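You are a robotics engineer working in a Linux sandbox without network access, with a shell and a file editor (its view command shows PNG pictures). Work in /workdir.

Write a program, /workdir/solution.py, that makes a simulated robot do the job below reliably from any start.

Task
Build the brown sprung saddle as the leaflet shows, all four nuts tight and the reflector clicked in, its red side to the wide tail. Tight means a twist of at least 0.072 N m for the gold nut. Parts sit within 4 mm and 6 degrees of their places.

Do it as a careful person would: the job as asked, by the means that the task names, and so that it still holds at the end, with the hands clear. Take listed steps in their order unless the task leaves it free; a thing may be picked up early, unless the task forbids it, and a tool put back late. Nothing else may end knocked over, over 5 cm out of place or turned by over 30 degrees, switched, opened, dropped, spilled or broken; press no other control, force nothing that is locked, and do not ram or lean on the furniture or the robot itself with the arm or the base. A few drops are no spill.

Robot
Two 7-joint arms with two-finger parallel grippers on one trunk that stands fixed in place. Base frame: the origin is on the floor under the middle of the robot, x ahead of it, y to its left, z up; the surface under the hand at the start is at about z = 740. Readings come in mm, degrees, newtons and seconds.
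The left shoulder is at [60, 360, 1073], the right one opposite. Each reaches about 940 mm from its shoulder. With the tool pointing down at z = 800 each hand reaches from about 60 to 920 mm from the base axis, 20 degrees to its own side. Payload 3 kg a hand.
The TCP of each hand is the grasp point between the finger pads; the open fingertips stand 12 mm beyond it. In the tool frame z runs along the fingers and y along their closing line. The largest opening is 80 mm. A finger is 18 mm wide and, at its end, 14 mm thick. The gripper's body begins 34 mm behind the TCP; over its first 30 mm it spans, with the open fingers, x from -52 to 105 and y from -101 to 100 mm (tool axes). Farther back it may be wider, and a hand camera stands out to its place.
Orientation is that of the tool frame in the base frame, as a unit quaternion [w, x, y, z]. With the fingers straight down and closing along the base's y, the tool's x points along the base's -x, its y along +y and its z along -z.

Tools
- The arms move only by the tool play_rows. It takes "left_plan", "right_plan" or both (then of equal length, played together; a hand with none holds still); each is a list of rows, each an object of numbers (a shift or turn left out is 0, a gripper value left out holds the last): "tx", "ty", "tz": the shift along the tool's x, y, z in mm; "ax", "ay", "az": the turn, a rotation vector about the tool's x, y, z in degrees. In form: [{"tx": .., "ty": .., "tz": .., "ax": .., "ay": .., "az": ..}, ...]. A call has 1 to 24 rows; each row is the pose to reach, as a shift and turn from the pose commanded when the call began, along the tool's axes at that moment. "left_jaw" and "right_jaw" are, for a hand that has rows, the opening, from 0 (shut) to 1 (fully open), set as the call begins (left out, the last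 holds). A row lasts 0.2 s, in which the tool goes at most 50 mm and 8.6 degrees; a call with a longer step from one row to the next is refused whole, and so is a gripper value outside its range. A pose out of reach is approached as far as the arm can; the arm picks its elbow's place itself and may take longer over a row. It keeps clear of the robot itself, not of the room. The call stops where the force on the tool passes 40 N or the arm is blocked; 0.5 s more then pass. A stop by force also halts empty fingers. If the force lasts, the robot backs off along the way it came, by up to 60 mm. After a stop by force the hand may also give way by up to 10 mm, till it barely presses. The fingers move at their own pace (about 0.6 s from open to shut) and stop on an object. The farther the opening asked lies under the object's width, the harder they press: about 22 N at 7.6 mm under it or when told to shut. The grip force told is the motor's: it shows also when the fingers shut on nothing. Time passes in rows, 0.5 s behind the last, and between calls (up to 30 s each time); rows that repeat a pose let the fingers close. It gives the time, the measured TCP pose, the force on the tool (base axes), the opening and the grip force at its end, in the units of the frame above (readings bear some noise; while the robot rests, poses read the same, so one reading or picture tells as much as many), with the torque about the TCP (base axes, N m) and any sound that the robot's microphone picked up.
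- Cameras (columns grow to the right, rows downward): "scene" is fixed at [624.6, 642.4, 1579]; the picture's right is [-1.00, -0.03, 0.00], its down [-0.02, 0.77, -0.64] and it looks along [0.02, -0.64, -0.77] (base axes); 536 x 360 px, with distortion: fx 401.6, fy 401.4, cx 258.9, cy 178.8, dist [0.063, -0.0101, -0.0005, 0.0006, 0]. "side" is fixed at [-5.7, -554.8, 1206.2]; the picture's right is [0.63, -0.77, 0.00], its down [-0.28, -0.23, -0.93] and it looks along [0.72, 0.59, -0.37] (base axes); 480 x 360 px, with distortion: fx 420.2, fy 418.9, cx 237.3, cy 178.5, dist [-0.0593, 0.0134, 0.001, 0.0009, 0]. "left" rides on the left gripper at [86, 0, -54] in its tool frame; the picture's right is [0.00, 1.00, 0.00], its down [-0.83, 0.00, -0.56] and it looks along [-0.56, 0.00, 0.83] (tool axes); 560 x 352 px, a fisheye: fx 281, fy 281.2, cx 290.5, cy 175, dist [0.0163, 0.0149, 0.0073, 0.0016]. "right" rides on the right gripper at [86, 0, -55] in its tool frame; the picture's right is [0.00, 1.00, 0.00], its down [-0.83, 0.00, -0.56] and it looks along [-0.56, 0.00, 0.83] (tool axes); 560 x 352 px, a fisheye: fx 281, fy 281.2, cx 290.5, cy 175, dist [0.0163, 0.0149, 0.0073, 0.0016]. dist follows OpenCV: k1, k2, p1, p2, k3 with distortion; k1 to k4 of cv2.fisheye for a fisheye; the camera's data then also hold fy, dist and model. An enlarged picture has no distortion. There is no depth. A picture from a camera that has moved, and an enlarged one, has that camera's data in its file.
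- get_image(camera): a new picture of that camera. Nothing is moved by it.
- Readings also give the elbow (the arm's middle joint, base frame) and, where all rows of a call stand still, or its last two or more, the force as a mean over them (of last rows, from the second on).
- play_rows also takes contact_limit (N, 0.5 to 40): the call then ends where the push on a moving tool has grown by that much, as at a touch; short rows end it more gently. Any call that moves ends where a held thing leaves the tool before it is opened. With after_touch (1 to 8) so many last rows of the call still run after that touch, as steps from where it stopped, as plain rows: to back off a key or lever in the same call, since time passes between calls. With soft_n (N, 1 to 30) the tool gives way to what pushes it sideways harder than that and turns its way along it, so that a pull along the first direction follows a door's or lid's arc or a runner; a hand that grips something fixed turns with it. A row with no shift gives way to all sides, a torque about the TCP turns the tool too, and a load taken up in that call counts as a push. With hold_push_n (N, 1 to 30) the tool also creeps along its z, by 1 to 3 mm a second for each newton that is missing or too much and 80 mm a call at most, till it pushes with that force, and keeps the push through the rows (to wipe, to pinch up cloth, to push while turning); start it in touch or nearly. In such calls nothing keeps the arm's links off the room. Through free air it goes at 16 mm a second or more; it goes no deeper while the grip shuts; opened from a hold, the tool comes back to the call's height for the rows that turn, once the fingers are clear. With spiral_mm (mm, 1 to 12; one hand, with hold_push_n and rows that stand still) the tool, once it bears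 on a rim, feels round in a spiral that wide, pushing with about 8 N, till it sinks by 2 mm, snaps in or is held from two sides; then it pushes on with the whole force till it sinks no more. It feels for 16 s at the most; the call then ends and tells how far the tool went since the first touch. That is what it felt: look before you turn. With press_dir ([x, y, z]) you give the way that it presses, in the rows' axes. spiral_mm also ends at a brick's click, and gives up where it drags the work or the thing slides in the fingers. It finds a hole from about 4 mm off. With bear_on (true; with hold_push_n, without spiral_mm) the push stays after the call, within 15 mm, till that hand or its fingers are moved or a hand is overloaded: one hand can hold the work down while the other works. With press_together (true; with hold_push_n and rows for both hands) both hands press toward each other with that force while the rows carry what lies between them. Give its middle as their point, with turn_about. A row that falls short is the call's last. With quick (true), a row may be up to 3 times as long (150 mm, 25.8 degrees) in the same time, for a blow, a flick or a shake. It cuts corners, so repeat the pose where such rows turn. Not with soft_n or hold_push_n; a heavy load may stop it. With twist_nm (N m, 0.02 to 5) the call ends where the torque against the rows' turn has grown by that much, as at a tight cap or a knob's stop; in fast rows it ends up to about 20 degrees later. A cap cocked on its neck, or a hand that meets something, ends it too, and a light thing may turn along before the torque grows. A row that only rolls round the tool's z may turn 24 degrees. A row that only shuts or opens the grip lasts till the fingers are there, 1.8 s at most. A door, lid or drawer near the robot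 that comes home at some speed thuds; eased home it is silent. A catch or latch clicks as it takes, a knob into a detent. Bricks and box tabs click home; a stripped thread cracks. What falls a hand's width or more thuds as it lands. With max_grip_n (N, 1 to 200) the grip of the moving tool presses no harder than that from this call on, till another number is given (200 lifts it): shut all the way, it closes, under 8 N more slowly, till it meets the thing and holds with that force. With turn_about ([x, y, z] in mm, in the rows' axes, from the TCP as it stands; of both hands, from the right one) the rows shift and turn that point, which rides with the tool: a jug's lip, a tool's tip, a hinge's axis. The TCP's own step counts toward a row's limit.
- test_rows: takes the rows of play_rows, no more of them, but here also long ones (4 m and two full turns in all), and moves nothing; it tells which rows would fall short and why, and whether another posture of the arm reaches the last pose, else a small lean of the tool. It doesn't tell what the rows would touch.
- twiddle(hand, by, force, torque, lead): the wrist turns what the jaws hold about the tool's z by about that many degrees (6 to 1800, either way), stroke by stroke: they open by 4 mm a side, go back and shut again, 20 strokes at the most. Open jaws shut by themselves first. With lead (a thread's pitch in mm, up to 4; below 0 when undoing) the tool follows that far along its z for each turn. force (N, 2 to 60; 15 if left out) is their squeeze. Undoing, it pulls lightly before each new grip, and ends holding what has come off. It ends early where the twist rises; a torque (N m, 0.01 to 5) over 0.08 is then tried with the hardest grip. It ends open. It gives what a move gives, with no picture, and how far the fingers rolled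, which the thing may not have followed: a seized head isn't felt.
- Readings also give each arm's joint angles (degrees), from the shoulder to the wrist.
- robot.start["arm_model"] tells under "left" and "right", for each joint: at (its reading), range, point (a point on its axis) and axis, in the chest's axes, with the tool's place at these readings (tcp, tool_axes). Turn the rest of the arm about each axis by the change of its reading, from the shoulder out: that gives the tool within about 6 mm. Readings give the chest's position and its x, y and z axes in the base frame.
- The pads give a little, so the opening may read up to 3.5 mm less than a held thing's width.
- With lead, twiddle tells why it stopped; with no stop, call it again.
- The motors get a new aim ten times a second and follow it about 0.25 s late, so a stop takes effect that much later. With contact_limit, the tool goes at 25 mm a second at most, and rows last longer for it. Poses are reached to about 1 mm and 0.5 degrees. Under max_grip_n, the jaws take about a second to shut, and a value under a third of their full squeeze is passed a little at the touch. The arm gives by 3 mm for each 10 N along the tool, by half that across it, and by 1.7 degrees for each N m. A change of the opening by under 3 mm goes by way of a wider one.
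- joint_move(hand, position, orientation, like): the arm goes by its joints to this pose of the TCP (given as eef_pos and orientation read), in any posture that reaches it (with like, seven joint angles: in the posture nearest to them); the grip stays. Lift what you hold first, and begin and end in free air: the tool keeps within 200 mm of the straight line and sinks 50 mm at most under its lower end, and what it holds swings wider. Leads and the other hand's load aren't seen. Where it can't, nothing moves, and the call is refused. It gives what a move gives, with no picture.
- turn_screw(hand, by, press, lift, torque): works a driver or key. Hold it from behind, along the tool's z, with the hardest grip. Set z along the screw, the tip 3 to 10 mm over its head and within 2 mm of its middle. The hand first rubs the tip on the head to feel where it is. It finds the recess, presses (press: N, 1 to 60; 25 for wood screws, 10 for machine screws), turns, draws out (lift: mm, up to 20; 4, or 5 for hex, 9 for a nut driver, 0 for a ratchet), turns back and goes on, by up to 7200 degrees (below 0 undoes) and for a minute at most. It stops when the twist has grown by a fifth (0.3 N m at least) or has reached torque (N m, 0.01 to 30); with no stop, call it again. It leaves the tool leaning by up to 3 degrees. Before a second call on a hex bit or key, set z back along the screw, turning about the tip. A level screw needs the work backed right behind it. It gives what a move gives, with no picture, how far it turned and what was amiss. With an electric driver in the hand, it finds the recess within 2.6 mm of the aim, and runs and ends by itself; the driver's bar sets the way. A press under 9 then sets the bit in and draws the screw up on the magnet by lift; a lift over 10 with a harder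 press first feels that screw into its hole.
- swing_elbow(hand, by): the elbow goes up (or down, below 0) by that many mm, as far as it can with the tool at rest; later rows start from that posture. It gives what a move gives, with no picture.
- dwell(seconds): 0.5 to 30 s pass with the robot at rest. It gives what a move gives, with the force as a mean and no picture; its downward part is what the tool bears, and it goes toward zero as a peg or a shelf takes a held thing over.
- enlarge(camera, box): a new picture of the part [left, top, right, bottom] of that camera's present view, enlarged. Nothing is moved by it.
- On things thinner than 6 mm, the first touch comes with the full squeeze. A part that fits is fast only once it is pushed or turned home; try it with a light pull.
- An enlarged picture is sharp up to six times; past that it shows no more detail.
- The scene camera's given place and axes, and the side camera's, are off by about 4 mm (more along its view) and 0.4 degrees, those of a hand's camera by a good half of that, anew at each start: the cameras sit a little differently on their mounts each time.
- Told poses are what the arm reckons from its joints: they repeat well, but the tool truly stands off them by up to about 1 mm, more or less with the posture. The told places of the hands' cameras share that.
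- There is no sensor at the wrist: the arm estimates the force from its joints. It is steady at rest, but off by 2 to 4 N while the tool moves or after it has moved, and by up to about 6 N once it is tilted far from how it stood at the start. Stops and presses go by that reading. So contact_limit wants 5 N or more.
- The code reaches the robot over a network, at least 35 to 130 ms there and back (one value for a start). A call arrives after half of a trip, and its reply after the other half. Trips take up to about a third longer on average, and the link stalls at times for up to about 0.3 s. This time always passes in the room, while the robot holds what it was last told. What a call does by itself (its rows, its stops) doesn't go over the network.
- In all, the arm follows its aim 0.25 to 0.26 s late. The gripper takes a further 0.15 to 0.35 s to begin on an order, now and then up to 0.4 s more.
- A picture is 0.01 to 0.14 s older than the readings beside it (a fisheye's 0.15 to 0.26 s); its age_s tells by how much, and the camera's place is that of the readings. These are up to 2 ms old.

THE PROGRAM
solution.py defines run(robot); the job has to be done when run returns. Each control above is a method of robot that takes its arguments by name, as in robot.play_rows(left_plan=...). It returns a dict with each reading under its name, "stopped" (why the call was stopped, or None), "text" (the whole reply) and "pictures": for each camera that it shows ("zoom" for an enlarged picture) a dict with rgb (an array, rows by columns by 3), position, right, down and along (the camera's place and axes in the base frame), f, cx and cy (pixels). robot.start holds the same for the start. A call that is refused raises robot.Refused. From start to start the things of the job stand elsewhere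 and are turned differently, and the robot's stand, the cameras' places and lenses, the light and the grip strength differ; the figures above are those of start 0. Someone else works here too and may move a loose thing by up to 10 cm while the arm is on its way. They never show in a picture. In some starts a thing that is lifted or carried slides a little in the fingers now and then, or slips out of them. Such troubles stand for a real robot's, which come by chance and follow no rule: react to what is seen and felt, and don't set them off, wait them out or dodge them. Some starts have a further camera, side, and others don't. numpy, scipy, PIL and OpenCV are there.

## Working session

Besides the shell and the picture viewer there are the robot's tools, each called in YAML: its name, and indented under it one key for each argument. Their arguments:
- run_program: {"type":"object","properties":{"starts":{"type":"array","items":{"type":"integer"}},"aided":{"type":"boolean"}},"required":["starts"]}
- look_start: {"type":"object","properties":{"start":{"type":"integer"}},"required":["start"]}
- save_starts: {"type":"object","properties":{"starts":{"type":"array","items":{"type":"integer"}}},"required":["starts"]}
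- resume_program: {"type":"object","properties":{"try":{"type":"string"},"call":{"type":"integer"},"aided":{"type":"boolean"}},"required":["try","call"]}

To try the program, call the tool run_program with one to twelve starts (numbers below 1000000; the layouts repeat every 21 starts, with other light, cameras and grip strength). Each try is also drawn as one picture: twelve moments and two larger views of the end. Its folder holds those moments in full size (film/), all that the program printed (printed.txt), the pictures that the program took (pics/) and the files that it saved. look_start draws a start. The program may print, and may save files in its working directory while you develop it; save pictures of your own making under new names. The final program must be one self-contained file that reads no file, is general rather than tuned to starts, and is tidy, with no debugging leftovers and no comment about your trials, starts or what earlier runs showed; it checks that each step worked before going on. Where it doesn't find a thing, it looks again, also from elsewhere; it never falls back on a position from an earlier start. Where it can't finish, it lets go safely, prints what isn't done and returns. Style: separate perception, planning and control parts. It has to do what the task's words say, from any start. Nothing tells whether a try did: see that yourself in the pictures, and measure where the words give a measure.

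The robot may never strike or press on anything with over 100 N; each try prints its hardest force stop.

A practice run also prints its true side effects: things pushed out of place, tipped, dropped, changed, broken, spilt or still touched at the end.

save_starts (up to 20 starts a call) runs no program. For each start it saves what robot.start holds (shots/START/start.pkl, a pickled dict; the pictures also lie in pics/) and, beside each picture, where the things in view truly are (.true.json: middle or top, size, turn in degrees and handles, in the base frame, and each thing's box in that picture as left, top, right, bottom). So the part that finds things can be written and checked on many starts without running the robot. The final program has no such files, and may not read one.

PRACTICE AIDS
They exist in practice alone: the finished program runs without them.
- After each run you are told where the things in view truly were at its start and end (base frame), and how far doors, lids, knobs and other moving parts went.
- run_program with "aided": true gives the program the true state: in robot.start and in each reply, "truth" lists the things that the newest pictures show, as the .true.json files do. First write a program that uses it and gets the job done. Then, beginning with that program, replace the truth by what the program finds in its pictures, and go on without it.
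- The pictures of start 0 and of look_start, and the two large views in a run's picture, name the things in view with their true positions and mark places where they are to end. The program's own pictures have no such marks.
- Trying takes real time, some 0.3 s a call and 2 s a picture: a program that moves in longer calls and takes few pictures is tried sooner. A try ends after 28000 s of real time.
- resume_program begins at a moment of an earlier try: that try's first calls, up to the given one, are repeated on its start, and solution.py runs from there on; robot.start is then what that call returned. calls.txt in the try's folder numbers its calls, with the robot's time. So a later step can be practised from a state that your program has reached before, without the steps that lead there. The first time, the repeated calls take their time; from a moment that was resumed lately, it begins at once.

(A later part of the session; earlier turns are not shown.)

```bash
cd /workdir; cat dev/plantest.py | cut -c1-200; ls runs/016_start7/film
```

```text
import sys; sys.path.insert(0,'dev')
from lib import *
import json,time,pickle
LY=90
class FakeArm:
    def __init__(s,name,side):
        s.name=name; s.reach=Reach(np.array([60,360*side,1073.])); s.aim=s.reach.parking; s.width=80; s.held=None; s.parked=True
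def truth_scene(s):
    T=[]
    for f in glob.glob(f'shots/{s}/pics/*.true.json'):
        for t in json.load(open(f))['things']:
            if not any(t['name']==u['name'] and t['centre']==u['centre'] for u in T): T.append(t)
    c=np.array([t['centre'] for t in T if t['name']=='brown saddle'][0]); c[2]=830
    try: L=pickle.load(open('dev/leaflets.pkl','rb'))
    except Exception: L={}
    if s not in L:
        S=pickle.load(open(f'shots/{s}/start.pkl','rb'))
        L[s]=find_leaflet([View(told(p),p) for k,p in S['pictures'].items() if k in('scene','side')],pose(c)); pickle.dump(L,open('dev/leaflets.pkl','wb'))
    sc=Scene(pose(c),L[s])
    for t in T:
        if t['name'] in NAMES:
            k=NAMES[t['name']]; at=pose(t['centre'])@spin(t['yaw']+90)
            if k is RAIL: at=at@pose((2.5,0,-6))
            p=Part(k,at); p.tilt=t['tilt']
            if t['tilt']>60: p.at=at@tipped(t['tilt']) if k is REFLECTOR else pose(t['centre'])@spin(t['yaw']+LY)@tipped(t['tilt'])
            elif t['tilt']>5:
                C=k.bulk.corners(); C=np.vstack([C,C*[.7,.7,1],C*[.4,.4,1]])
                def pen(a):
                    P=carry(pose(t['centre'],t['tilt']*np.array([np.cos(a),np.sin(a),0]))@spin(t['yaw']+90),C); return (np.maximum(sc.fixtures.under(P)+.5-P[:,2],0)**2).sum()
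                a=min(np.radians(np.arange(0,360,3)),key=pen)
                p.at=pose(t['centre'],t['tilt']*np.array([np.cos(a),np.sin(a),0]))@spin(t['yaw']+90)
            sc.loose.append(p)
    return sc
def describe(arm,tool):
    return f"lean {angle(tool[:3,2],-UP):.0f} turn {sum(arm.reach.turn(tool)):.0f} str {arm.reach.stretch(tool):.0f}"
if __name__=='__main__':
  for s in map(int,sys.argv[1:]):
    sc=truth_scene(s); arms=[FakeArm('left',1),FakeArm('right',-1)]
    print('== layout',s,sc.saddle[:2,3],len(sc.loose))
    for kind in KINDS:
        for seat in kind.seats:
            t0=time.time()
            picks=[(plan_pick(arms,sc,p,seat,[]),p) for p in sc.loose if p.kind is kind]
            dt=(time.time()-t0)/max(1,len(picks))
            ok=[x for x in picks if x[0]]
            if not ok:
                print('  NONE',kind.name,[(p.at[:3,3]-sc.saddle[:3,3],p.tilt) for _,p in picks])
                if picks: sc.loose.remove(picks[0][1])
                sc.fitted.append(Part(kind,seat)); continue
            pick,p=min(ok,key=lambda x:x[0].cost); arm=pick.arm
            for a in arms: a.parked=a is not arm
            v=plan_vantage(arm,p.at[:3,3],kind.radius+35,sc.relief())
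            for again in range(3):
                if pick.spare is None: break
                print(f"  STAGE {kind.name} {arm.name} tilt {p.tilt} cost {pick.cost:.1f} [{describe(arm,pick.tool)}] skew {twist_between(pick.tool,pick.at@pick.grip):.0f} to {(pick.spare[:3,3]-sc.sad
                p.at=pick.spare; pick=plan_pick(arms,sc,p,seat,[]); arm=pick.arm
            sc.loose.remove(p); arm.held=Part(kind,inverse(pick.grip)); arm.width=pick.width-1
            line=f"  {kind.name:11s} {arm.name:5s} tilt {p.tilt} cost {pick.cost:.1f} skew {twist_between(pick.tool,pick.at@pick.grip):.0f} vant {v[1]:.1f} [{describe(arm,pick.tool)}] {dt:.1f}s"
            goal=pose((*seat[:2,3],THREAD_START)) if kind is NUT else seat
            turn=plan_setting(arm,sc.saddle@goal,sc.relief_for(seat),kind.turns,120 if kind is NUT else 0)
            line+=' set NONE' if turn is None else f" set [{describe(arm,sc.saddle@goal@turn@pick.grip)}]"
            arm.held=None; part=Part(kind,seat); sc.fitted.append(part)
            if kind is NUT:
                for z in (70,65.5,63):
                    part.at=pose((*seat[:2,3],z))@spin(17); st=plan_strokes(arms,sc,part,[])
                    line+=' | NONE' if st is None else f" | {st.arm.name[0]} {st.sweep} l{angle(st.grip[:3,2],-UP):.0f} c{st.cost:.1f}"
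            print(line)
00_0s.png
01_76s.png
02_115s.png
03_189s.png
04_298s.png
05_417s.png
06_638s.png
07_829s.png
08_1020s.png
09_1257s.png
10_1502s.png
11_1790s.png
```

```bash
cd /workdir && ls && wc -l src/*.py && cat src/00_head.py src/10_model.py
```

```text
dev
pics
runs
shots
solution.py
src
start0
view
   81 src/00_head.py
  142 src/10_model.py
  262 src/12_things.py
  201 src/20_view.py
  107 src/24_scene.py
  221 src/26_find.py
  303 src/30_plan.py
  114 src/40_arm.py
  121 src/42_crew.py
  253 src/44_job.py
 1805 total
"""Builds the sprung saddle: springs, caps, rail frame, nuts and reflector, in the leaflet's order.

The file has four parts: the shapes of the things, perception, planning and control.
Lengths are in mm and angles in degrees; poses are 4 x 4 matrices in the robot's base frame.
"""
import functools
import itertools

import cv2
import numpy as np
from scipy.spatial import ConvexHull
from scipy.spatial.transform import Rotation

UP = np.array([0.0, 0.0, 1.0])
DOWN = np.diag([-1.0, 1.0, -1.0, 1.0])  # a tool that points down and closes along y


def unit(v):
    v = np.asarray(v, float)
    return v / np.maximum(np.linalg.norm(v, axis=-1, keepdims=True), 1e-9)


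def pose(at=(0, 0, 0), turn=(0, 0, 0)):
    """The pose at a place, turned by a rotation vector or a rotation matrix."""
    T = np.eye(4)
    T[:3, :3] = turn if np.ndim(turn) == 2 else Rotation.from_rotvec(turn, degrees=True).as_matrix()
    T[:3, 3] = at
    return T


def spin(degrees):
    return pose(turn=(0, 0, degrees))


def tipped(degrees):
    return pose(turn=(0, degrees, 0))


def inverse(T):
    return np.linalg.inv(T)


def carry(T, points):
    """Points given in the frame T, expressed in T's parent frame."""
    return np.asarray(points, float) @ T[:3, :3].T + T[:3, 3]


def shifted(T, by):
    return pose(by) @ T


def rotvec(T):
    return Rotation.from_matrix(T[:3, :3]).as_rotvec(degrees=True)


def angle(a, b):
    return float(np.degrees(np.arccos(np.clip(unit(a) @ unit(b), -1, 1))))


def heading(v):
    return float(np.degrees(np.arctan2(v[1], v[0])))


def wrapped(degrees, period=360.0):
    return (degrees + period / 2) % period - period / 2


def distance(A, B):
    return float(np.linalg.norm(A[:3, 3] - B[:3, 3]))


def twist_between(A, B):
    return float(np.linalg.norm(rotvec(inverse(A) @ B)))


def swing(a, b):
    """The smallest turn that brings direction a onto direction b."""
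    axis = np.cross(a, b)
    if np.linalg.norm(axis) < 1e-9:
        axis = np.cross(a, [0.6, 0.8, 0.1])
    return pose(turn=unit(axis) * angle(a, b))


# ======================================================================================================================
# Shapes: what the things look like, as edges that a camera can find
# ======================================================================================================================

ANY, YELLOW, DARK, RED, BRIGHT, SHINY = range(6)  # how a thing looks, and so what lies on the inner side of its edges


def ring(radius, z, sides=32, centre=(0, 0), phase=0.0):
    a = np.radians(phase) + np.arange(sides) * 2 * np.pi / sides
    return np.c_[centre[0] + radius * np.cos(a), centre[1] + radius * np.sin(a), np.full(sides, float(z))]


def lathe(profile, sides=32, centre=(0, 0)):
    """The corners of a turned body, from (radius, height) pairs."""
    return np.vstack([ring(r, z, sides, centre) for r, z in profile])


def block(xs, ys, zs):
    return np.array(list(itertools.product(xs, ys, zs)), float)


def around(centre, radius):
    """Points on a ball."""
    return centre + radius * unit([p for p in itertools.product((-1, 0, 1), repeat=3) if any(p)])


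def along(a, b, spacing):
    n = max(1, int(round(np.linalg.norm(b - a) / spacing)))
    return a + np.outer((np.arange(n) + 0.5) / n, b - a)


def faces_of(corners):
    """The distinct face planes of the corners' convex hull, as outward normal and offset."""
    return np.unique(np.round(ConvexHull(corners).equations, 5), axis=0)


def behind_faces(planes, points, eye, slack=0.15):
    """Which points are hidden from the eye by the convex body with these face planes."""
    start = points @ planes[:, :3].T + planes[:, 3] + slack
    rate = (eye - points) @ planes[:, :3].T
    t = -start / np.where(np.abs(rate) < 1e-9, 1e-9, rate)
    enter = np.where(rate < 0, t, 0).max(1)
    leave = np.where(rate >= 0, t, 1).min(1)
    return np.maximum(enter, 0) < np.minimum(leave, 1)


def off_segment(points, a, b):
    """How far each point lies from the segment between a and b."""
    share = np.clip((points - a) @ (b - a) / ((b - a) @ (b - a)), 0, 1)
    return np.linalg.norm(points - a - np.outer(share, b - a), axis=1)


class Shape:
    """A thing made of convex bodies, lines drawn on them and round wires."""

    def __init__(self, spacing):
        self.spacing = spacing
        self.edges = np.empty((0, 14))  # point, tangent, the two faces' normals, kind as outline, kind as crease
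        self.wires = np.empty((0, 8))  # point, tangent, radius, kind
        self.bodies = []  # the face planes and the corners of each

    def _add(self, a, b, n1, n2, outline, crease):
        points = along(a, b, self.spacing)
        rest = np.r_[unit(b - a), n1, n2, outline, crease]
        self.edges = np.vstack([self.edges, np.c_[points, np.tile(rest, (len(points), 1))]])

    def body(self, corners, outline=-1, crease=-1, keep=None):
        """Adds a convex body, with edges of the given kinds (-1 for none) wherever keep accepts their middle."""
        hull = ConvexHull(corners)
        self.bodies.append((faces_of(corners), corners))
        for i, (simplex, neighbours) in enumerate(zip(hull.simplices, hull.neighbors)):
            for k, j in enumerate(neighbours):
                n1, n2 = hull.equations[i, :3], hull.equations[j, :3]
                a, b = corners[np.delete(simplex, k)]
                if j > i and n1 @ n2 < 0.99999 and max(outline, crease) >= 0 and (keep is None or keep((a + b) / 2)):
                    self._add(a, b, n1, n2, outline, crease if n1 @ n2 < 0.82 else -1)
        return self

    def line(self, points, facing, kind=ANY, closed=True):
        """Adds a line on a face; seen from that face's side, the inner side lies to the left of its run."""
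        points = np.asarray(points, float)
        for a, b in list(zip(points, np.roll(points, -1, 0)))[:None if closed else -1]:
            outward = 0.01 * unit(np.cross(b - a, facing))
            self._add(a, b, facing + outward, facing + outward, -1, kind)
        return self

    def wire(self, points, radius, kind=ANY):
        for a, b in zip(points[:-1], points[1:]):
            middles = along(np.asarray(a, float), np.asarray(b, float), self.spacing)
            rest = np.r_[unit(np.subtract(b, a)), radius, kind]
            self.wires = np.vstack([self.wires, np.c_[middles, np.tile(rest, (len(middles), 1))]])
        return self

    def corners(self):
        return np.vstack([corners for _, corners in self.bodies] + [self.wires[:, :3]])

    def balls(self):
        """The middle and radius of a ball round each body."""
        middles = [corners.mean(0) for _, corners in self.bodies]
        radii = [np.linalg.norm(corners - m, axis=1).max() for (_, corners), m in zip(self.bodies, middles)]
        return np.reshape(middles, (-1, 3)), np.array(radii)

    def hides(self, points, eye):
        """Which points this shape hides from the eye; all in the shape's own frame."""
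        hidden = np.zeros(len(points), bool)
        if not len(points):
            return hidden
        middle = points.mean(0)
        spread = np.linalg.norm(points - middle, axis=1).max()
        for k in np.flatnonzero(off_segment(self.balls[0], middle, eye) < self.balls[1] + spread):
            hidden |= behind_faces(self.bodies[k][0], points, eye)
        wires = self.wires[off_segment(self.wires[:, :3], middle, eye) < self.wires[:, 6] + spread]
        if len(wires):
            rays, centres = unit(points - eye), wires[:, :3] - eye
            depth = rays @ centres.T
            miss = (centres ** 2).sum(1) - depth ** 2
            nearer = depth < np.linalg.norm(points - eye, axis=1)[:, None] - wires[:, 6]
            hidden |= (nearer & (miss < (0.9 * wires[:, 6]) ** 2)).any(1)
        return hidden

    def contour(self, eye):
        """The edges seen from the eye: points, tangents, outward normals across the line of sight, and kinds."""
        E, W = self.edges, self.wires
        sight = eye - E[:, :3]
        front1, front2 = (E[:, 6:9] * sight).sum(1) > 0, (E[:, 9:12] * sight).sum(1) > 0
        kinds = np.where(front1 != front2, E[:, 12], np.where(front1, E[:, 13], -1))
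        E, sight, kinds = E[kinds >= 0], sight[kinds >= 0], kinds[kinds >= 0]
        normals = unit(np.cross(E[:, 3:6], sight))
        mean = E[:, 6:9] + E[:, 9:12]
        drawn = (E[:, 6:9] == E[:, 9:12]).all(1, keepdims=True)
        outward = np.where(drawn, np.cross(E[:, 3:6], sight), mean)
        normals *= np.sign((normals * outward).sum(1))[:, None]
        W = np.vstack([W, W * [1, 1, 1, -1, -1, -1, 1, 1]])
        across = unit(np.cross(W[:, 3:6], eye - W[:, :3]))
        points = np.vstack([E[:, :3], W[:, :3] + across * W[:, 6:7]])
        tangents, normals = np.vstack([E[:, 3:6], W[:, 3:6]]), np.vstack([normals, across])
        kinds = np.r_[kinds, W[:, 7]].astype(int)
        seen = ~self.hides(points, eye)
        return points[seen], tangents[seen], normals[seen], kinds[seen]
```

```bash
cd /workdir && cat src/12_things.py src/24_scene.py
```

```text
# The saddle's frame lies on its white floor, with x toward the nose; the board's frame coincides with it at the start.
TABLE_TOP = 740.0  # in the base frame
TABLE, BOARD, STUD_TOP, SOCKET = -90.0, -78.0, 67.0, -108.0
STUDS = [(-60.0, 55.0), (-60.0, -55.0), (58.0, 33.0), (58.0, -33.0)]
PITCH, THREAD_START, NUT_SEAT = 1.25, 70.6, 63.0  # a nut's middle when it meets its stud, and when it is home
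HALF_OUTLINE = [(-145, 12), (-138, 42), (-120, 72), (-100, 90), (-60, 109), (-25, 115), (10, 110), (50, 96), (100, 72),
                (130, 52), (141, 34), (143, 12)]
OUTLINE = np.array([(x, -y, 0.0) for x, y in HALF_OUTLINE] + [(x, y, 0.0) for x, y in HALF_OUTLINE[::-1]])


def shell_shape(rim_kind=-1):
    """The saddle's body with its brown rim."""
    rim = OUTLINE - 10.5 * unit(np.cross(np.roll(OUTLINE, -1, 0) - np.roll(OUTLINE, 1, 0), UP))
    layers = [OUTLINE * share + z * UP for share, z in ((0.97, -2), (1.0, -18), (0.88, -50), (0.55, -75))]
    return Shape(6).body(np.vstack(layers)).wire(np.vstack([rim, rim[:1]]), 10.5, rim_kind)


def studs_shape():
    """What stands on the saddle's floor: the four studs on their bosses, and the reflector's socket."""
    shape = Shape(1.5)
    for stud, boss in zip(STUDS, (15.4, 15.4, 11.15, 11.15)):
        shape.body(lathe([(4, 8), (4, STUD_TOP - 1.6), (3, STUD_TOP)], 16, stud), ANY, keep=lambda m: m[2] > 9)
        shape.body(lathe([(boss, 0), (boss, 4.1), (boss - 2.7, 8)], 24, stud), ANY, ANY, keep=lambda m: m[2] > 4)
    shape.body(block((SOCKET - 7.2, SOCKET + 7.2), (-16.3, 16.3), (0, 10)), ANY, ANY, keep=lambda m: m[2] > 9)
    return shape.line(block((SOCKET - 4.35, SOCKET + 4.35), (-13.3, 13.3), (10,))[[0, 2, 3, 1]], UP, DARK)


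def board_shape():
    """The work board with its jig posts, pegs and rests."""
    shape = Shape(6).body(block((-160, 160), (-360, 360), (TABLE, BOARD)))
    for side in (1, -1):
        for x, y in ((-115, 90), (65, 104)):
            shape.body(lathe([(8, BOARD), (8, -16)], 12, (x, side * y)))
    for x0, x1 in ((3, 34), (123, 150)):
        shape.body(block((x0, x1), (165, 326), (BOARD, BOARD + 9)))
    for peg in ((-41, 186), (-41, 260), (-50, -185), (-50, -250)):
        shape.body(lathe([(8, BOARD), (8, BOARD + 6)], 12, peg))
    for post in itertools.product((10, 62), (-190, -245)):
        shape.body(lathe([(5, BOARD), (5, BOARD + 12)], 12, post))
    return shape.body(block((115, 134), (-233, -197), (BOARD, BOARD + 9)))


def leaflet_shape():
    """The leaflet on its stand; the frame lies on the table under the middle of its lower edge."""
    sheet = np.array([(0, 211, 9), (0, -211, 9), (150, -211, 269), (150, 211, 269)], float)
    stand = np.vstack([sheet + (0.5, 0, 0), sheet * (1, 1, 0) + (0.5, 0, 0)])
    return Shape(12).body(stand).line(sheet, unit((-260, 0, 150)), BRIGHT)


def spring_shape(radius):
    turns = np.linspace(-2.5, 2.5, 141)
    heights = np.interp(turns, [-2.5, -1.73, 1.73, 2.5], [-21.4, -18.4, 18.4, 21.4])
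    angles = 2 * np.pi * (turns + 2.5)
    return Shape(4).wire(np.c_[radius * np.cos(angles), radius * np.sin(angles), heights], 2.25)


def cap_shape(radius, spigot):
    shape = Shape(1.5).body(lathe([(radius, -1.4), (radius, 5.1), (radius - 0.9, 6)]), YELLOW, ANY)
    shape.body(lathe([(spigot, -6), (spigot, -1.4)]), ANY, ANY, keep=lambda m: m[2] < -2)
    return shape.line(ring(4.5, 6, 20), UP).line(ring(4.5, -6, 20)[::-1], -UP)


def nut_shape():
    """The flanged nut, with a pair of flats facing along y."""
    shape = Shape(0.8).body(lathe([(8.7, -4), (8.7, -3.33), (6.5, -2.2)], 24), YELLOW)
    shape.body(np.vstack([ring(13.1 / np.sqrt(3), z, 6) for z in (-3.5, 3.6)]), YELLOW, ANY)
    return shape.line(ring(4.2, 3.6, 20), UP).line(ring(4.2, -4, 20)[::-1], -UP)


def rail_shape():
    shape = Shape(2.0).wire([(59, -21, 0), (59, 21, 0)], 2.8, DARK)
    for side in (1, -1):
        for eye in ((-59, 55 * side), (59, 33 * side)):
            loop = ring(8.2, 0, 20, eye)
            shape.wire(np.vstack([loop, loop[:1]]), 2.8, DARK)
        for run in ([(-62.5, 43.5, 0), (-69.8, 20, 0), (-69.8, 0, 0)],
                    [(-51.1, 46, 0.4), (-43.5, 37.2, 0.9), (-26.8, 21.4, 11.7), (28.3, 21.4, 11.7), (43.1, 24, 0.8)]):
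            shape.wire(np.array(run) * (1, side, 1), 2.8, DARK)
    return shape


def reflector_shape():
    """The reflector, tab down, with its red side toward -x."""
    shape = Shape(1.2).body(np.vstack([around(c, 2.5) for c in block((-2.7, 2.7), (-25.3, 25.3), (-5.4, 17.5))]), DARK)
    tab = [block((-3.3, 3.3), (-12.6, 12.6), (-18.8, -7.9)), block((-2.1, 2.1), (-11.4, 11.4), (-20,))]
    shape.body(np.vstack(tab), DARK)
    return shape.line(block((-6,), (25.7, -25.7), (-6.6, 18))[[0, 2, 3, 1]], np.array([-1.0, 0, 0]), RED)


SHELL, RIM, STUDS_SHAPE, WORK_BOARD, LEAFLET = shell_shape(), shell_shape(RED), studs_shape(), board_shape(), leaflet_shape()

# The hand, in the tool's frame.
FINGERTIP, WIDEST = 12.0, 80.0
FINGERS_BOX, SURVEY_BOX = (140, 220, 440, 352), (100, 0, 480, 270)  # parts of the hand camera's picture
MOUNT = pose((85.7, 0, -54.6), np.array([[0, -0.8268, -0.5625], [1, 0, 0], [0, -0.5625, 0.8268]]))
PALM = [np.vstack([block((-17, 17), (-103, 103), (-34,)), block((-32, 32), (-103, 103), (-110,))]),
        np.vstack([block((-52, -27), (-16, 16), (z,)) for z in (-42, -82)]),
        np.vstack([block((72, 108), (-13, 13), (-43,)), block((25, 108), (-13, 13), (-100,))])]


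def finger_blocks(inner, outer):
    """The space that a finger sweeps between two openings, as the pad's and the shank's eight corners."""
    near, far = inner / 2, outer / 2
    return (np.vstack([block((-9, 9), (near, far + 14), (z,)) for z in (FINGERTIP, -7)]),
            np.vstack([block((-10, 10), (near + 4, far + 19), (-7,)), block((-11, 11), (near + 8, far + 27), (-38,))]))


@functools.lru_cache(maxsize=None)
def hand_shape(opening):
    """What the hand hides from its own camera."""
    shape = Shape(5).body(PALM[0] + (3, 0, 1))
    for side, corners in itertools.product((1, -1), finger_blocks(opening, opening)):
        shape.body(np.vstack([corners + c for c in block((-1, 1.5), (-0.5, 2), (-1.5, 1))]) * (1, side, 1))
    return shape


def pads_shape(opening):
    """The dark pads' outline as the camera sees it, about the camera's place."""
    shape = Shape(0.5)
    runs = [((10.07, 1.5, 8.81), (10.07, 7.5, 8.81)), ((10.19, 8.13, 6.51), (10.86, 8.03, -6.55)),
            ((10.89, 6.69, -6.81), (-5.84, 6.72, -6.77)), ((-5.84, 6.2, -6.77), (-5.84, 1.0, -6.77))]
    for side, run in itertools.product((1, -1), runs):
        ends = (np.array(run) + (0, opening / 2, 0)) * (1, side, 1) - MOUNT[:3, 3]
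        shape.line(ends[::-side], np.array([0.6, 0, -0.8]), DARK, closed=False)
    return shape


def grip_pose(turn, lean, height, past=0.0, aside=0.0):
    """The tool's pose in a part's frame: it closes across the part's axis, its tips reaching past that height on it."""
    if past == 0:  # a leaning pad's low corner is kept from sinking far
        aside = np.clip(aside + lean / 8, -5, 5)
    return spin(turn) @ pose((0, 0, height), (0, lean, 0)) @ DOWN @ pose((aside, 0, past - FINGERTIP))


def grips(width, turns, leans, holds, lean_cost=0.1):
    """The ways to grip a part, as (pose, width, cost); a hold is (height, past, aside, cost)."""
    holds = [(grip_pose(0, lean, *hold), cost + min(abs(lean), 45) * lean_cost)
             for lean, (*hold, cost) in itertools.product(leans, holds)]
    return [(spin(turn) @ grip, width, cost) for turn in turns for grip, cost in holds]


def both_ways(*angles):
    return (0, *angles, *(-a for a in angles))


class Kind:
    """A sort of loose part: how it looks, how it comes to rest, how it is gripped and where it belongs."""

    turns = None  # for a part that may sit at any turn about its axis: at how many turns its grips are listed
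    wobble, whirl = 6, 0  # how far, in tilt and in turn, it may lie off a guess
    echoes = [pose()]  # small moves after which many of its edges lie on edges again
    faintest, doubtful, sure = 0.2, 0.25, 0.45  # the least score on a chart and support to count; a close view's good support
    skews = ()  # turns of the hand against a grip that the closing fingers take out by turning the part
    steepest = 0.28  # how far from level the fingers may close on it, as a sine
    stands = (0,)  # in which of its rests it may be put down for a new grip
    presses, overshoot, slack = (12, 12), 2.5, 2.5  # the forces that seat it, how far to aim below, how high it may stay

    def __init__(self, name, shape, radius, rests, holds, seats, bulk=None):
        self.name, self.shape, self.bulk, self.radius = name, shape, bulk or shape, radius
        self.rests = [pose((0, 0, height), turn) for turn, height in rests]
        self.grips, self.widths, self.costs = (np.array(column) for column in zip(*holds))
        self.seats = [pose(seat) for seat in seats]

    def variants(self, rest):
        """Turns of the part that leave its top view as it is, but not its edges."""
        return [pose()]

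    def aliases(self, at):
        """The poses that stand for the same lie of the part."""
        return [at]

    def landmarks(self, seat):
        """Points on the saddle that a view must take in for lining the part up with its seat."""
        return around(np.r_[seat[:2, 3], STUD_TOP - 10], 20)


class Spring(Kind):
    look, entry, turns, whirl, faintest, doubtful = SHINY, STUD_TOP, 36, 15, 0.1, 0.35
    echoes = [pose((0, 0, rise), (0, 0, turn)) for rise in both_ways(4.5) for turn in both_ways(45)]
    skews, stands, slack = [(roll, 0, 0) for roll in both_ways(8, 15)[1:]], (0, 1), 3.5

    def __init__(self, name, radius, studs):
        holds = grips(2 * radius, range(0, 360, 10), both_ways(10, 20, 30, 38, 45, 52, 64, 77, 90),
                      [(13, 9.5, 0, 0), (2, 6, 0, 1), (16, 6, 0, 2)])
        super().__init__(name, spring_shape(radius - 2.45), radius, [((0, 0, 0), 23), ((0, 90, 0), radius)], holds,
                         [(x, y, 23) for x, y in studs], Shape(5).body(lathe([(radius, -23), (radius, 23)], 16)))

    def variants(self, rest):
        return [spin(turn) for turn in range(0, 360, 90)]

    def aliases(self, at):
        return sorted([at, at @ pose(turn=(180, 0, 0))], key=lambda T: -T[2, 2])

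    def landmarks(self, seat):
        return np.vstack([super().landmarks(seat), around(np.r_[seat[:2, 3], 5], 20)])


class Cap(Kind):
    look, entry, turns, wobble, faintest = YELLOW, 26, 36, 18, 0.25
    steepest = 0.45
    echoes = [pose((0, 0, 2.3), (0, 0, turn)) @ tipped(flip + tilt) @ pose((0, 0, -2.3)) for flip in (0, 180)
              for turn, tilt in [(0, 0)] + [(turn, 20) for turn in range(0, 360, 90)]]

    def __init__(self, name, radius, spigot, studs):
        holds = [(height, 0, aside, cost + abs(aside) / 4) for height, cost in ((-1.2, 0), (1, 1.5)) for aside in both_ways(4)]
        super().__init__(name, cap_shape(radius, spigot), radius, [((0, 0, 0), 6), ((0, 180, 0), 6)],
                         grips(2 * radius, range(0, 360, 10), both_ways(7, 14, 21, 28, 35, 42), holds),
                         [(x, y, 47) for x, y in studs])


class Rail(Kind):
    look, entry, wobble, whirl = DARK, 14, 2, 5

    def __init__(self):
        super().__init__("rail frame", rail_shape(), 70, [((0, 0, 0), 3), ((180, 0, 0), 14)],
                         grips(48.6, (0, 180), both_ways(10, 20, 30), [(11.7, 14, 0, 0), (11.7, 8, 0, 1)]), [(-1, 0, 56)])

    def landmarks(self, seat):
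        return np.vstack([around(np.r_[stud, STUD_TOP - 10], 14) for stud in STUDS])


class Nut(Kind):
    look, entry, turns, wobble, whirl, faintest, sure = YELLOW, 8, 6, 3, 15, 0.08, 0.4
    echoes = [spin(turn) @ tipped(flip) for turn in (0, 20, 40) for flip in (0, 180)]
    presses, overshoot, slack = (8, 8), 5.0, 2.0

    def __init__(self):
        holds = grips(13.0, range(0, 360, 60), both_ways(7, 14, 21), [(-1.5, 0, 0, 0)], 0.25)
        super().__init__("nut", nut_shape(), 8.7, [((0, 0, 0), 4), ((0, 180, 0), 4)], holds, [(x, y, NUT_SEAT) for x, y in STUDS])

    def variants(self, rest):
        return [spin(0), spin(30)]


class Reflector(Kind):
    look, entry, whirl, sure = DARK, 10, 12, 0.5
    echoes = [pose((x, y, z)) for x, y, z in np.vstack([np.zeros(3), 4 * np.eye(3), -4 * np.eye(3)])]
    skews, stands = [(roll, 0, yaw) for roll in both_ways(8, 15) for yaw in both_ways(14)][1:], (0, 1)
    presses, overshoot, slack = (18, 24), 9.0, 1.5

    def __init__(self):
        leans = both_ways(10, 20, 30, 38, 45, 52)
        shallow = [(height, past, aside, cost) for height, past, cost in ((8, 1, 1.5), (13, 3, 3)) for aside in (5, -5)]
        holds = (grips(55.6, (0, 180), leans, [(9, 9, 0, 0), (13, 5, 0, 1.5)] + shallow)
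                 + grips(55.6, (0, 180), both_ways(64, 77, 90, 103, 116, 128)[1:], [(6, 2.5, 0, 0)] + shallow[:2])
                 + grips(11.5, (90, 270), leans, [(9, 9, 0, 3), (14, 5, 0, 4)]))
        super().__init__("reflector", reflector_shape(), 22, [((0, 0, 0), 20), ((0, 90, 0), 5.5), ((0, -90, 0), 6)], holds,
                         [(SOCKET, 0, 20)])

    def variants(self, rest):
        return [spin(0), spin(180)] if rest == 0 else [pose(turn=(turn, 0, 0)) for turn in range(0, 360, 90)]

    def landmarks(self, seat):
        return around(np.r_[SOCKET, 0, 5], 25)


WIDE_SPRING, SLIM_SPRING = Spring("wide spring", 21.4, STUDS[:2]), Spring("slim spring", 17.0, STUDS[2:])
LARGE_CAP, SMALL_CAP = Cap("large cap", 21.4, 14.0, STUDS[:2]), Cap("small cap", 17.0, 10.2, STUDS[2:])
RAIL, NUT, REFLECTOR = Rail(), Nut(), Reflector()
KINDS = [WIDE_SPRING, SLIM_SPRING, LARGE_CAP, SMALL_CAP, RAIL, NUT, REFLECTOR]  # in the leaflet's order


def disc(radius):
    return cv2.getStructuringElement(cv2.MORPH_ELLIPSE, (2 * radius + 1, 2 * radius + 1))


class Relief:
    """A height map with a cell for each square millimetre."""

    def __init__(self, corner, heights):
        self.corner, self.heights = np.round(corner[:2]), heights.astype(np.float32)
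        self._grown = {0: self.heights}

    def with_things(self, things):
        relief = Relief(self.corner, self.heights)
        for shape, at in things:
            for planes, corners in shape.bodies:
                relief._paint_body(planes @ inverse(at), carry(at, corners))
            for centre, radius in zip(carry(at, shape.wires[:, :3]), shape.wires[:, 6]):
                cells, x, y = relief._patch(centre - radius, centre + radius)
                inside = radius ** 2 - (x - centre[0]) ** 2 - (y - centre[1]) ** 2
                np.maximum(cells, centre[2] + np.sqrt(np.abs(inside)), out=cells, where=inside > 0)
        return relief

    def _patch(self, low, high):
        i0, j0 = np.clip(np.ceil(low[:2] - self.corner).astype(int), 0, self.heights.shape)
        i1, j1 = np.clip(np.floor(high[:2] - self.corner).astype(int) + 1, 0, self.heights.shape)
        return self.heights[i0:i1, j0:j1], self.corner[0] + np.arange(i0, i1)[:, None], self.corner[1] + np.arange(j0, j1)

    def _paint_body(self, planes, corners):
        cells, x, y = self._patch(corners.min(0), corners.max(0))
        top, bottom = np.full(cells.shape, np.inf), np.full(cells.shape, -np.inf)
        for a, b, c, d in planes:
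            z = -(a * x + b * y + d) / (c if abs(c) > 1e-4 else 1e-4)
            top, bottom = (np.minimum(top, z), bottom) if c >= -1e-4 else (top, np.maximum(bottom, z))
        np.maximum(cells, top, out=cells, where=top >= bottom, casting="unsafe")

    def under(self, points, within=0):
        """The greatest height within a distance of each point."""
        if within not in self._grown:
            kernel = disc(within) if within < 12 else np.ones((2 * within - 3,) * 2, np.uint8)
            self._grown[within] = cv2.dilate(self.heights, kernel)
        i, j = (np.clip(np.rint(points[..., k] - self.corner[k]), 0, self.heights.shape[k] - 1).astype(np.int32)
                for k in (0, 1))
        return self._grown[within][i, j]


class Part:
    """A part at a pose, with how well the pictures bear that out."""

    def __init__(self, kind, at, support=1.0):
        self.kind, self.at, self.support = kind, at, support
        self.close = False  # whether it has been seen from close by


class Scene:
    """What is known of the work place."""

    def __init__(self, saddle, leaflet):
        self.board, self.saddle, self.leaflet = saddle, saddle, leaflet
        self.loose = []  # parts in the base frame
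        self.fitted = []  # parts in the saddle's frame
        table = Relief(saddle[:2, 3] - (400, 600), np.full((900, 1200), saddle[2, 3] + TABLE))
        self.ground = table.with_things([(Shape(5).body(WORK_BOARD.bodies[0][1]), saddle), (SHELL, saddle)])
        self.fixtures = self.ground.with_things([(WORK_BOARD, saddle)])

    def furniture(self):
        return [(WORK_BOARD, self.board), (SHELL, self.saddle)] + [(LEAFLET, self.leaflet)] * (self.leaflet is not None)

    def parts(self, *without):
        return ([(part.kind.bulk, part.at) for part in self.loose if part not in without]
                + [(part.kind.bulk, self.saddle @ part.at) for part in self.fitted if part not in without])

    def relief(self, *without):
        return self.fixtures.with_things(self.furniture()[2:] + [(STUDS_SHAPE, self.saddle)] + self.parts(*without))

    def relief_for(self, seat):
        """The relief for setting a part on a seat: a cap's own spring is no wider than the cap, and so not in the way."""
        return self.relief(*(part for part in self.fitted if isinstance(part.kind, Spring) and distance(part.at, seat) < 25))

    def screens(self, *without):
        """What may stand between a camera and a part."""
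        return self.furniture()[1:] + self.parts(*without)

    def on(self, kind, seat):
        """The part of this kind that has been put on a seat, or None."""
        return next((part for part in self.fitted if part.kind is kind and distance(part.at, seat) < 15), None)

    def at_place_of(self, part):
        """The loose parts that cannot be where they are thought to be if this one is where it is."""
        return [old for old in self.loose if distance(old.at, part.at) < 0.6 * (old.kind.radius + part.kind.radius)
                and RAIL not in {old.kind} ^ {part.kind}]

    def take_in(self, found):
        """Notes parts that have just been seen, in place of what was thought to lie there."""
        for part in found:
            there = self.at_place_of(part)
            if part.close or not any(old.close and old.support > part.support for old in there):
                self.loose = [old for old in self.loose if old not in there] + [part]

    def fallen(self, part):
        """A guess at where a part has gone that fell from its pose."""
        return Part(part.kind, pose((*part.at[:2, 3], self.ground.under(part.at[:3, 3]))) @ part.kind.rests[0], 0.0)

    def missing(self, kind):
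        """How many of a kind are not on the saddle yet."""
        return len(kind.seats) - sum(part.kind is kind for part in self.fitted)
```

```bash
cd /workdir && cat src/20_view.py
```

```text
# ======================================================================================================================
# Perception
# ======================================================================================================================

class Lens:
    """A camera at one place: maps between points and pixels."""

    def __init__(self, frame, picture):
        self.frame = frame  # its axes are right, down and along
        self.eye = frame[:3, 3]
        self.f = np.array([picture["f"], picture.get("fy", picture["f"])])
        self.centre = np.array([picture["cx"], picture["cy"]]) - 0.5
        self.model, self.dist = picture.get("model"), picture.get("dist")
        self.size = np.array(picture["rgb"].shape[1::-1])

    def pixels(self, points):
        local = (np.atleast_2d(points) - self.eye) @ self.frame[:3, :3]
        k = self.dist
        if self.model == "fisheye":
            r = np.maximum(np.hypot(local[:, 0], local[:, 1]), 1e-9)
            a = np.arctan2(r, local[:, 2])
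            flat = local[:, :2] * (a * np.polyval([k[3], k[2], k[1], k[0], 1], a * a) / r)[:, None]
        else:
            flat = local[:, :2] / np.maximum(local[:, 2:], 1e-3)
            if self.model is not None:
                r2 = np.minimum((flat ** 2).sum(1, keepdims=True), 2.0)
                flat = flat * (1 + k[0] * r2 + k[1] * r2 ** 2)
        return flat * self.f + self.centre

    def covers(self, pixels, margin=2):
        return ((pixels >= margin) & (pixels <= self.size - 1 - margin)).all(-1)


class View(Lens):
    """A picture with its camera, and with the shapes that are known to stand in the way."""

    def __init__(self, frame, picture, screens=()):
        super().__init__(frame, picture)
        self.picture, self.rgb, self.screens = picture, picture["rgb"], list(screens)
        self._blurred = {}

    def moved(self, T):
        """The same view, told in another frame."""
        view = View(T @ self.frame, self.picture, [(shape, T @ at) for shape, at in self.screens])
        view._blurred = self._blurred
        return view

    def sees(self, points, screens=()):
        seen = self.covers(self.pixels(points))
        for shape, at in self.screens + list(screens):
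            back = inverse(at)
            seen[seen] = ~shape.hides(carry(back, points[seen]), carry(back, self.eye))
        return seen

    def sample(self, pixels, blur):
        """The colours at a two-dimensional array of pixels."""
        blur = round(2 ** (round(2 * np.log2(blur)) / 2), 2)
        if blur not in self._blurred:
            self._blurred[blur] = cv2.GaussianBlur(self.rgb.astype(np.float32), (0, 0), blur)
        return cv2.remap(self._blurred[blur], pixels.astype(np.float32), None, cv2.INTER_LINEAR,
                         borderMode=cv2.BORDER_REPLICATE)


def yellowness(rgb):
    warm = np.minimum(rgb[..., 0], rgb[..., 1])
    return (warm - rgb[..., 2]) / (warm + rgb[..., 2] + 20.0)


def redness(rgb):
    cool = np.maximum(rgb[..., 1], rgb[..., 2])
    return (rgb[..., 0] - cool) / (rgb[..., 0] + cool + 20.0)


class EdgeScan:
    """The edges that one view shows along short lines across a shape's contour."""

    HALF = 20  # samples to each side

    def __init__(self, shape, at, view, reach, screens):
        points, tangents, normals, kinds = shape.contour(carry(inverse(at), view.eye))
        points, tangents, normals = carry(at, points), tangents @ at[:3, :3].T, normals @ at[:3, :3].T
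        seen = view.sees(points, screens) if len(points) else np.zeros(0, bool)
        points, tangents, normals, kinds = points[seen], tangents[seen], normals[seen], kinds[seen]
        self.count = len(points)
        if not self.count:
            return
        self.pixels = pixels = view.pixels(points)
        run = unit(view.pixels(points + 0.1 * tangents) - pixels)
        out = (view.pixels(points + 0.1 * normals) - pixels) / 0.1
        across = run[:, ::-1] * [1, -1]
        scale = (across * out).sum(1)
        self.across = across = across * np.sign(scale)[:, None]
        self.scale = np.maximum(np.abs(scale), 1e-3)
        self.step = max(reach * np.median(self.scale) / self.HALF, 0.6)
        self.slopes = np.c_[normals, np.radians(np.cross(points - at[:3, 3], normals))]  # mm outward per mm or degree
        self.strength, self.offset = self._edges(view, pixels, run, across, kinds, shape.spacing)

    def _edges(self, view, pixels, run, across, kinds, spacing):
        """For each sample of each line: how clear an edge peaks there, and its exact offset in mm."""
        steps = np.arange(-self.HALF - 2, self.HALF + 3)
        lines = pixels[:, None] + across[:, None] * (steps * self.step)[:, None]
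        blur = max(0.7 * self.step, 0.8)
        aside = run[:, None] * np.clip(0.35 * spacing * np.median(self.scale), 1.0, 4.0)
        strips = [view.sample(lines + k * aside, blur) for k in (-1, 0, 1)]
        rgb = sum(strips) / 3
        gain = 1.25 * np.hypot(blur, 1.0) / self.step

        def rise(values):
            return (values[:, 2:] - values[:, :-2]) * gain

        light = rise(np.log(rgb + 15))
        askew = np.abs(np.log((strips[2] + 15) / (strips[0] + 15))[:, 1:-1]).mean(2)
        askew *= gain * self.step / np.linalg.norm(aside[0, 0])
        contrast = np.choose(kinds[:, None], [np.sqrt((light ** 2).mean(2)) / 0.07, -rise(yellowness(rgb)) / 0.12,
                                              light.mean(2) / 0.12, -rise(redness(rgb)) / 0.12, -light.mean(2) / 0.07])
        before, here, after = contrast[:, :-2], contrast[:, 1:-1], contrast[:, 2:]
        peak = (here > before) & (here >= after) & (here > 0) & view.covers(lines[:, 2:-2], 0)
        straight = np.where(kinds[:, None] == ANY, 1 / (1 + (askew[:, 1:-1] / (0.07 * np.abs(here) + 1e-6)) ** 4), 1)
        strength = peak * straight * here ** 2 / (1 + here ** 2) * (0.8 + 0.2 * np.minimum(here / 8, 1))
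        fine = np.where(peak, 0.5 * (before - after) / np.minimum(before - 2 * here + after, -1e-9), 0)
        return strength, (steps[2:-2] + fine) * self.step / self.scale[:, None]

    def reward(self):
        """For each sample of each line, how much better than by chance an edge would lie there."""
        spread = np.zeros_like(self.strength)
        for k in range(-3, 4):
            spread = np.maximum(spread, np.roll(np.pad(self.strength, ((0, 0), (3, 3))), k, 1)[:, 3:-3] * np.exp(-k * k / 4))
        return np.pad(spread - spread.mean(1, keepdims=True), ((0, 0), (1, 1)))

    def nearest(self, expected, tolerance):
        """For each line, the offset of the likeliest edge near the expected one, and its weight."""
        width = np.maximum(tolerance, 0.8 / self.scale)[:, None]
        weights = self.strength * np.exp(-0.5 * ((self.offset - expected[:, None]) / width) ** 2)
        best, rows = weights.argmax(1), np.arange(self.count)
        return self.offset[rows, best], weights[rows, best]


class Fit:
    """A pose found for a shape, with the share of its contour that the pictures bear out."""

    def __init__(self, at, support, count):
        self.at, self.support, self.count = at, support, count


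def nudged(at, delta):
    return pose(at[:3, 3] + delta[:3], pose(turn=delta[3:])[:3, :3] @ at[:3, :3])


def search_shift(scans, freedom, drift):
    """The shift and turn, within about its freedom, that lays the contours best on the scans' edges."""
    random = np.random.default_rng(0)
    reward = np.vstack([scan.reward() for scan in scans]).astype(np.float32)
    slopes = np.vstack([scan.slopes * (scan.scale / scan.step)[:, None] for scan in scans]).astype(np.float32)
    chosen = random.permutation(len(reward))[:400]
    reward, slopes = reward[chosen], slopes[chosen]
    rows = np.arange(len(reward)) * reward.shape[1]
    kept, noise = np.zeros((1, 6)), random.standard_normal((1500, 6)) * freedom
    for _ in range(7):
        tries = np.vstack([kept, kept[random.integers(len(kept), size=len(noise))] + noise])
        index = np.clip(np.rint(tries.astype(np.float32) @ slopes.T) + EdgeScan.HALF + 1, 0, reward.shape[1] - 1)
        gain = reward.ravel()[index.astype(np.int32) + rows].mean(1) - drift(tries)
        kept = tries[np.argsort(-gain)[:25]]
        noise = random.standard_normal((500, 6)) * np.abs(noise).mean(0) * 0.7
    return kept[0]


def fit_shape(shape, guess, views, freedom, reach, screens=(), tolerance=0.25):
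    """Lays a shape on the edges of the views.

    freedom gives how far the guess may be off, along and about the base axes; reach is how far its contour may be off.
    """
    freedom = np.maximum(np.asarray(freedom, float), 1e-4)
    at, first_reach = guess, reach

    def scanned(width):
        return [scan for scan in (EdgeScan(shape, at, view, width, screens) for view in views) if scan.count]

    def strayed():
        return np.r_[at[:3, 3] - guess[:3, 3], rotvec(at @ inverse(guess))]

    while reach > 5 * tolerance:
        scans, so_far = scanned(reach), strayed()
        if not scans:
            return Fit(guess, 0.0, 0)
        at = nudged(at, search_shift(scans, freedom * (reach / first_reach) ** 0.7,
                                     lambda tries: 0.003 * (((tries + so_far) / freedom) ** 2).sum(1)))
        reach /= 2.2
    for width in (2.5 * tolerance, 1.5 * tolerance, tolerance):
        scans = scanned(6 * tolerance)
        if not scans:
            return Fit(guess, 0.0, 0)
        slopes, so_far, delta = np.vstack([scan.slopes for scan in scans]), strayed(), np.zeros(6)
        for _ in range(4):
            offsets, weights = np.hstack([scan.nearest(scan.slopes @ delta, width) for scan in scans])
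            weighted = slopes * weights[:, None] / (3 * tolerance) ** 2
            delta = np.linalg.solve(weighted.T @ slopes + np.diag(freedom ** -2.0),
                                    weighted.T @ offsets - so_far / freedom ** 2)
        at = nudged(at, delta)
    return Fit(at, float(weights.mean()), len(weights))
```

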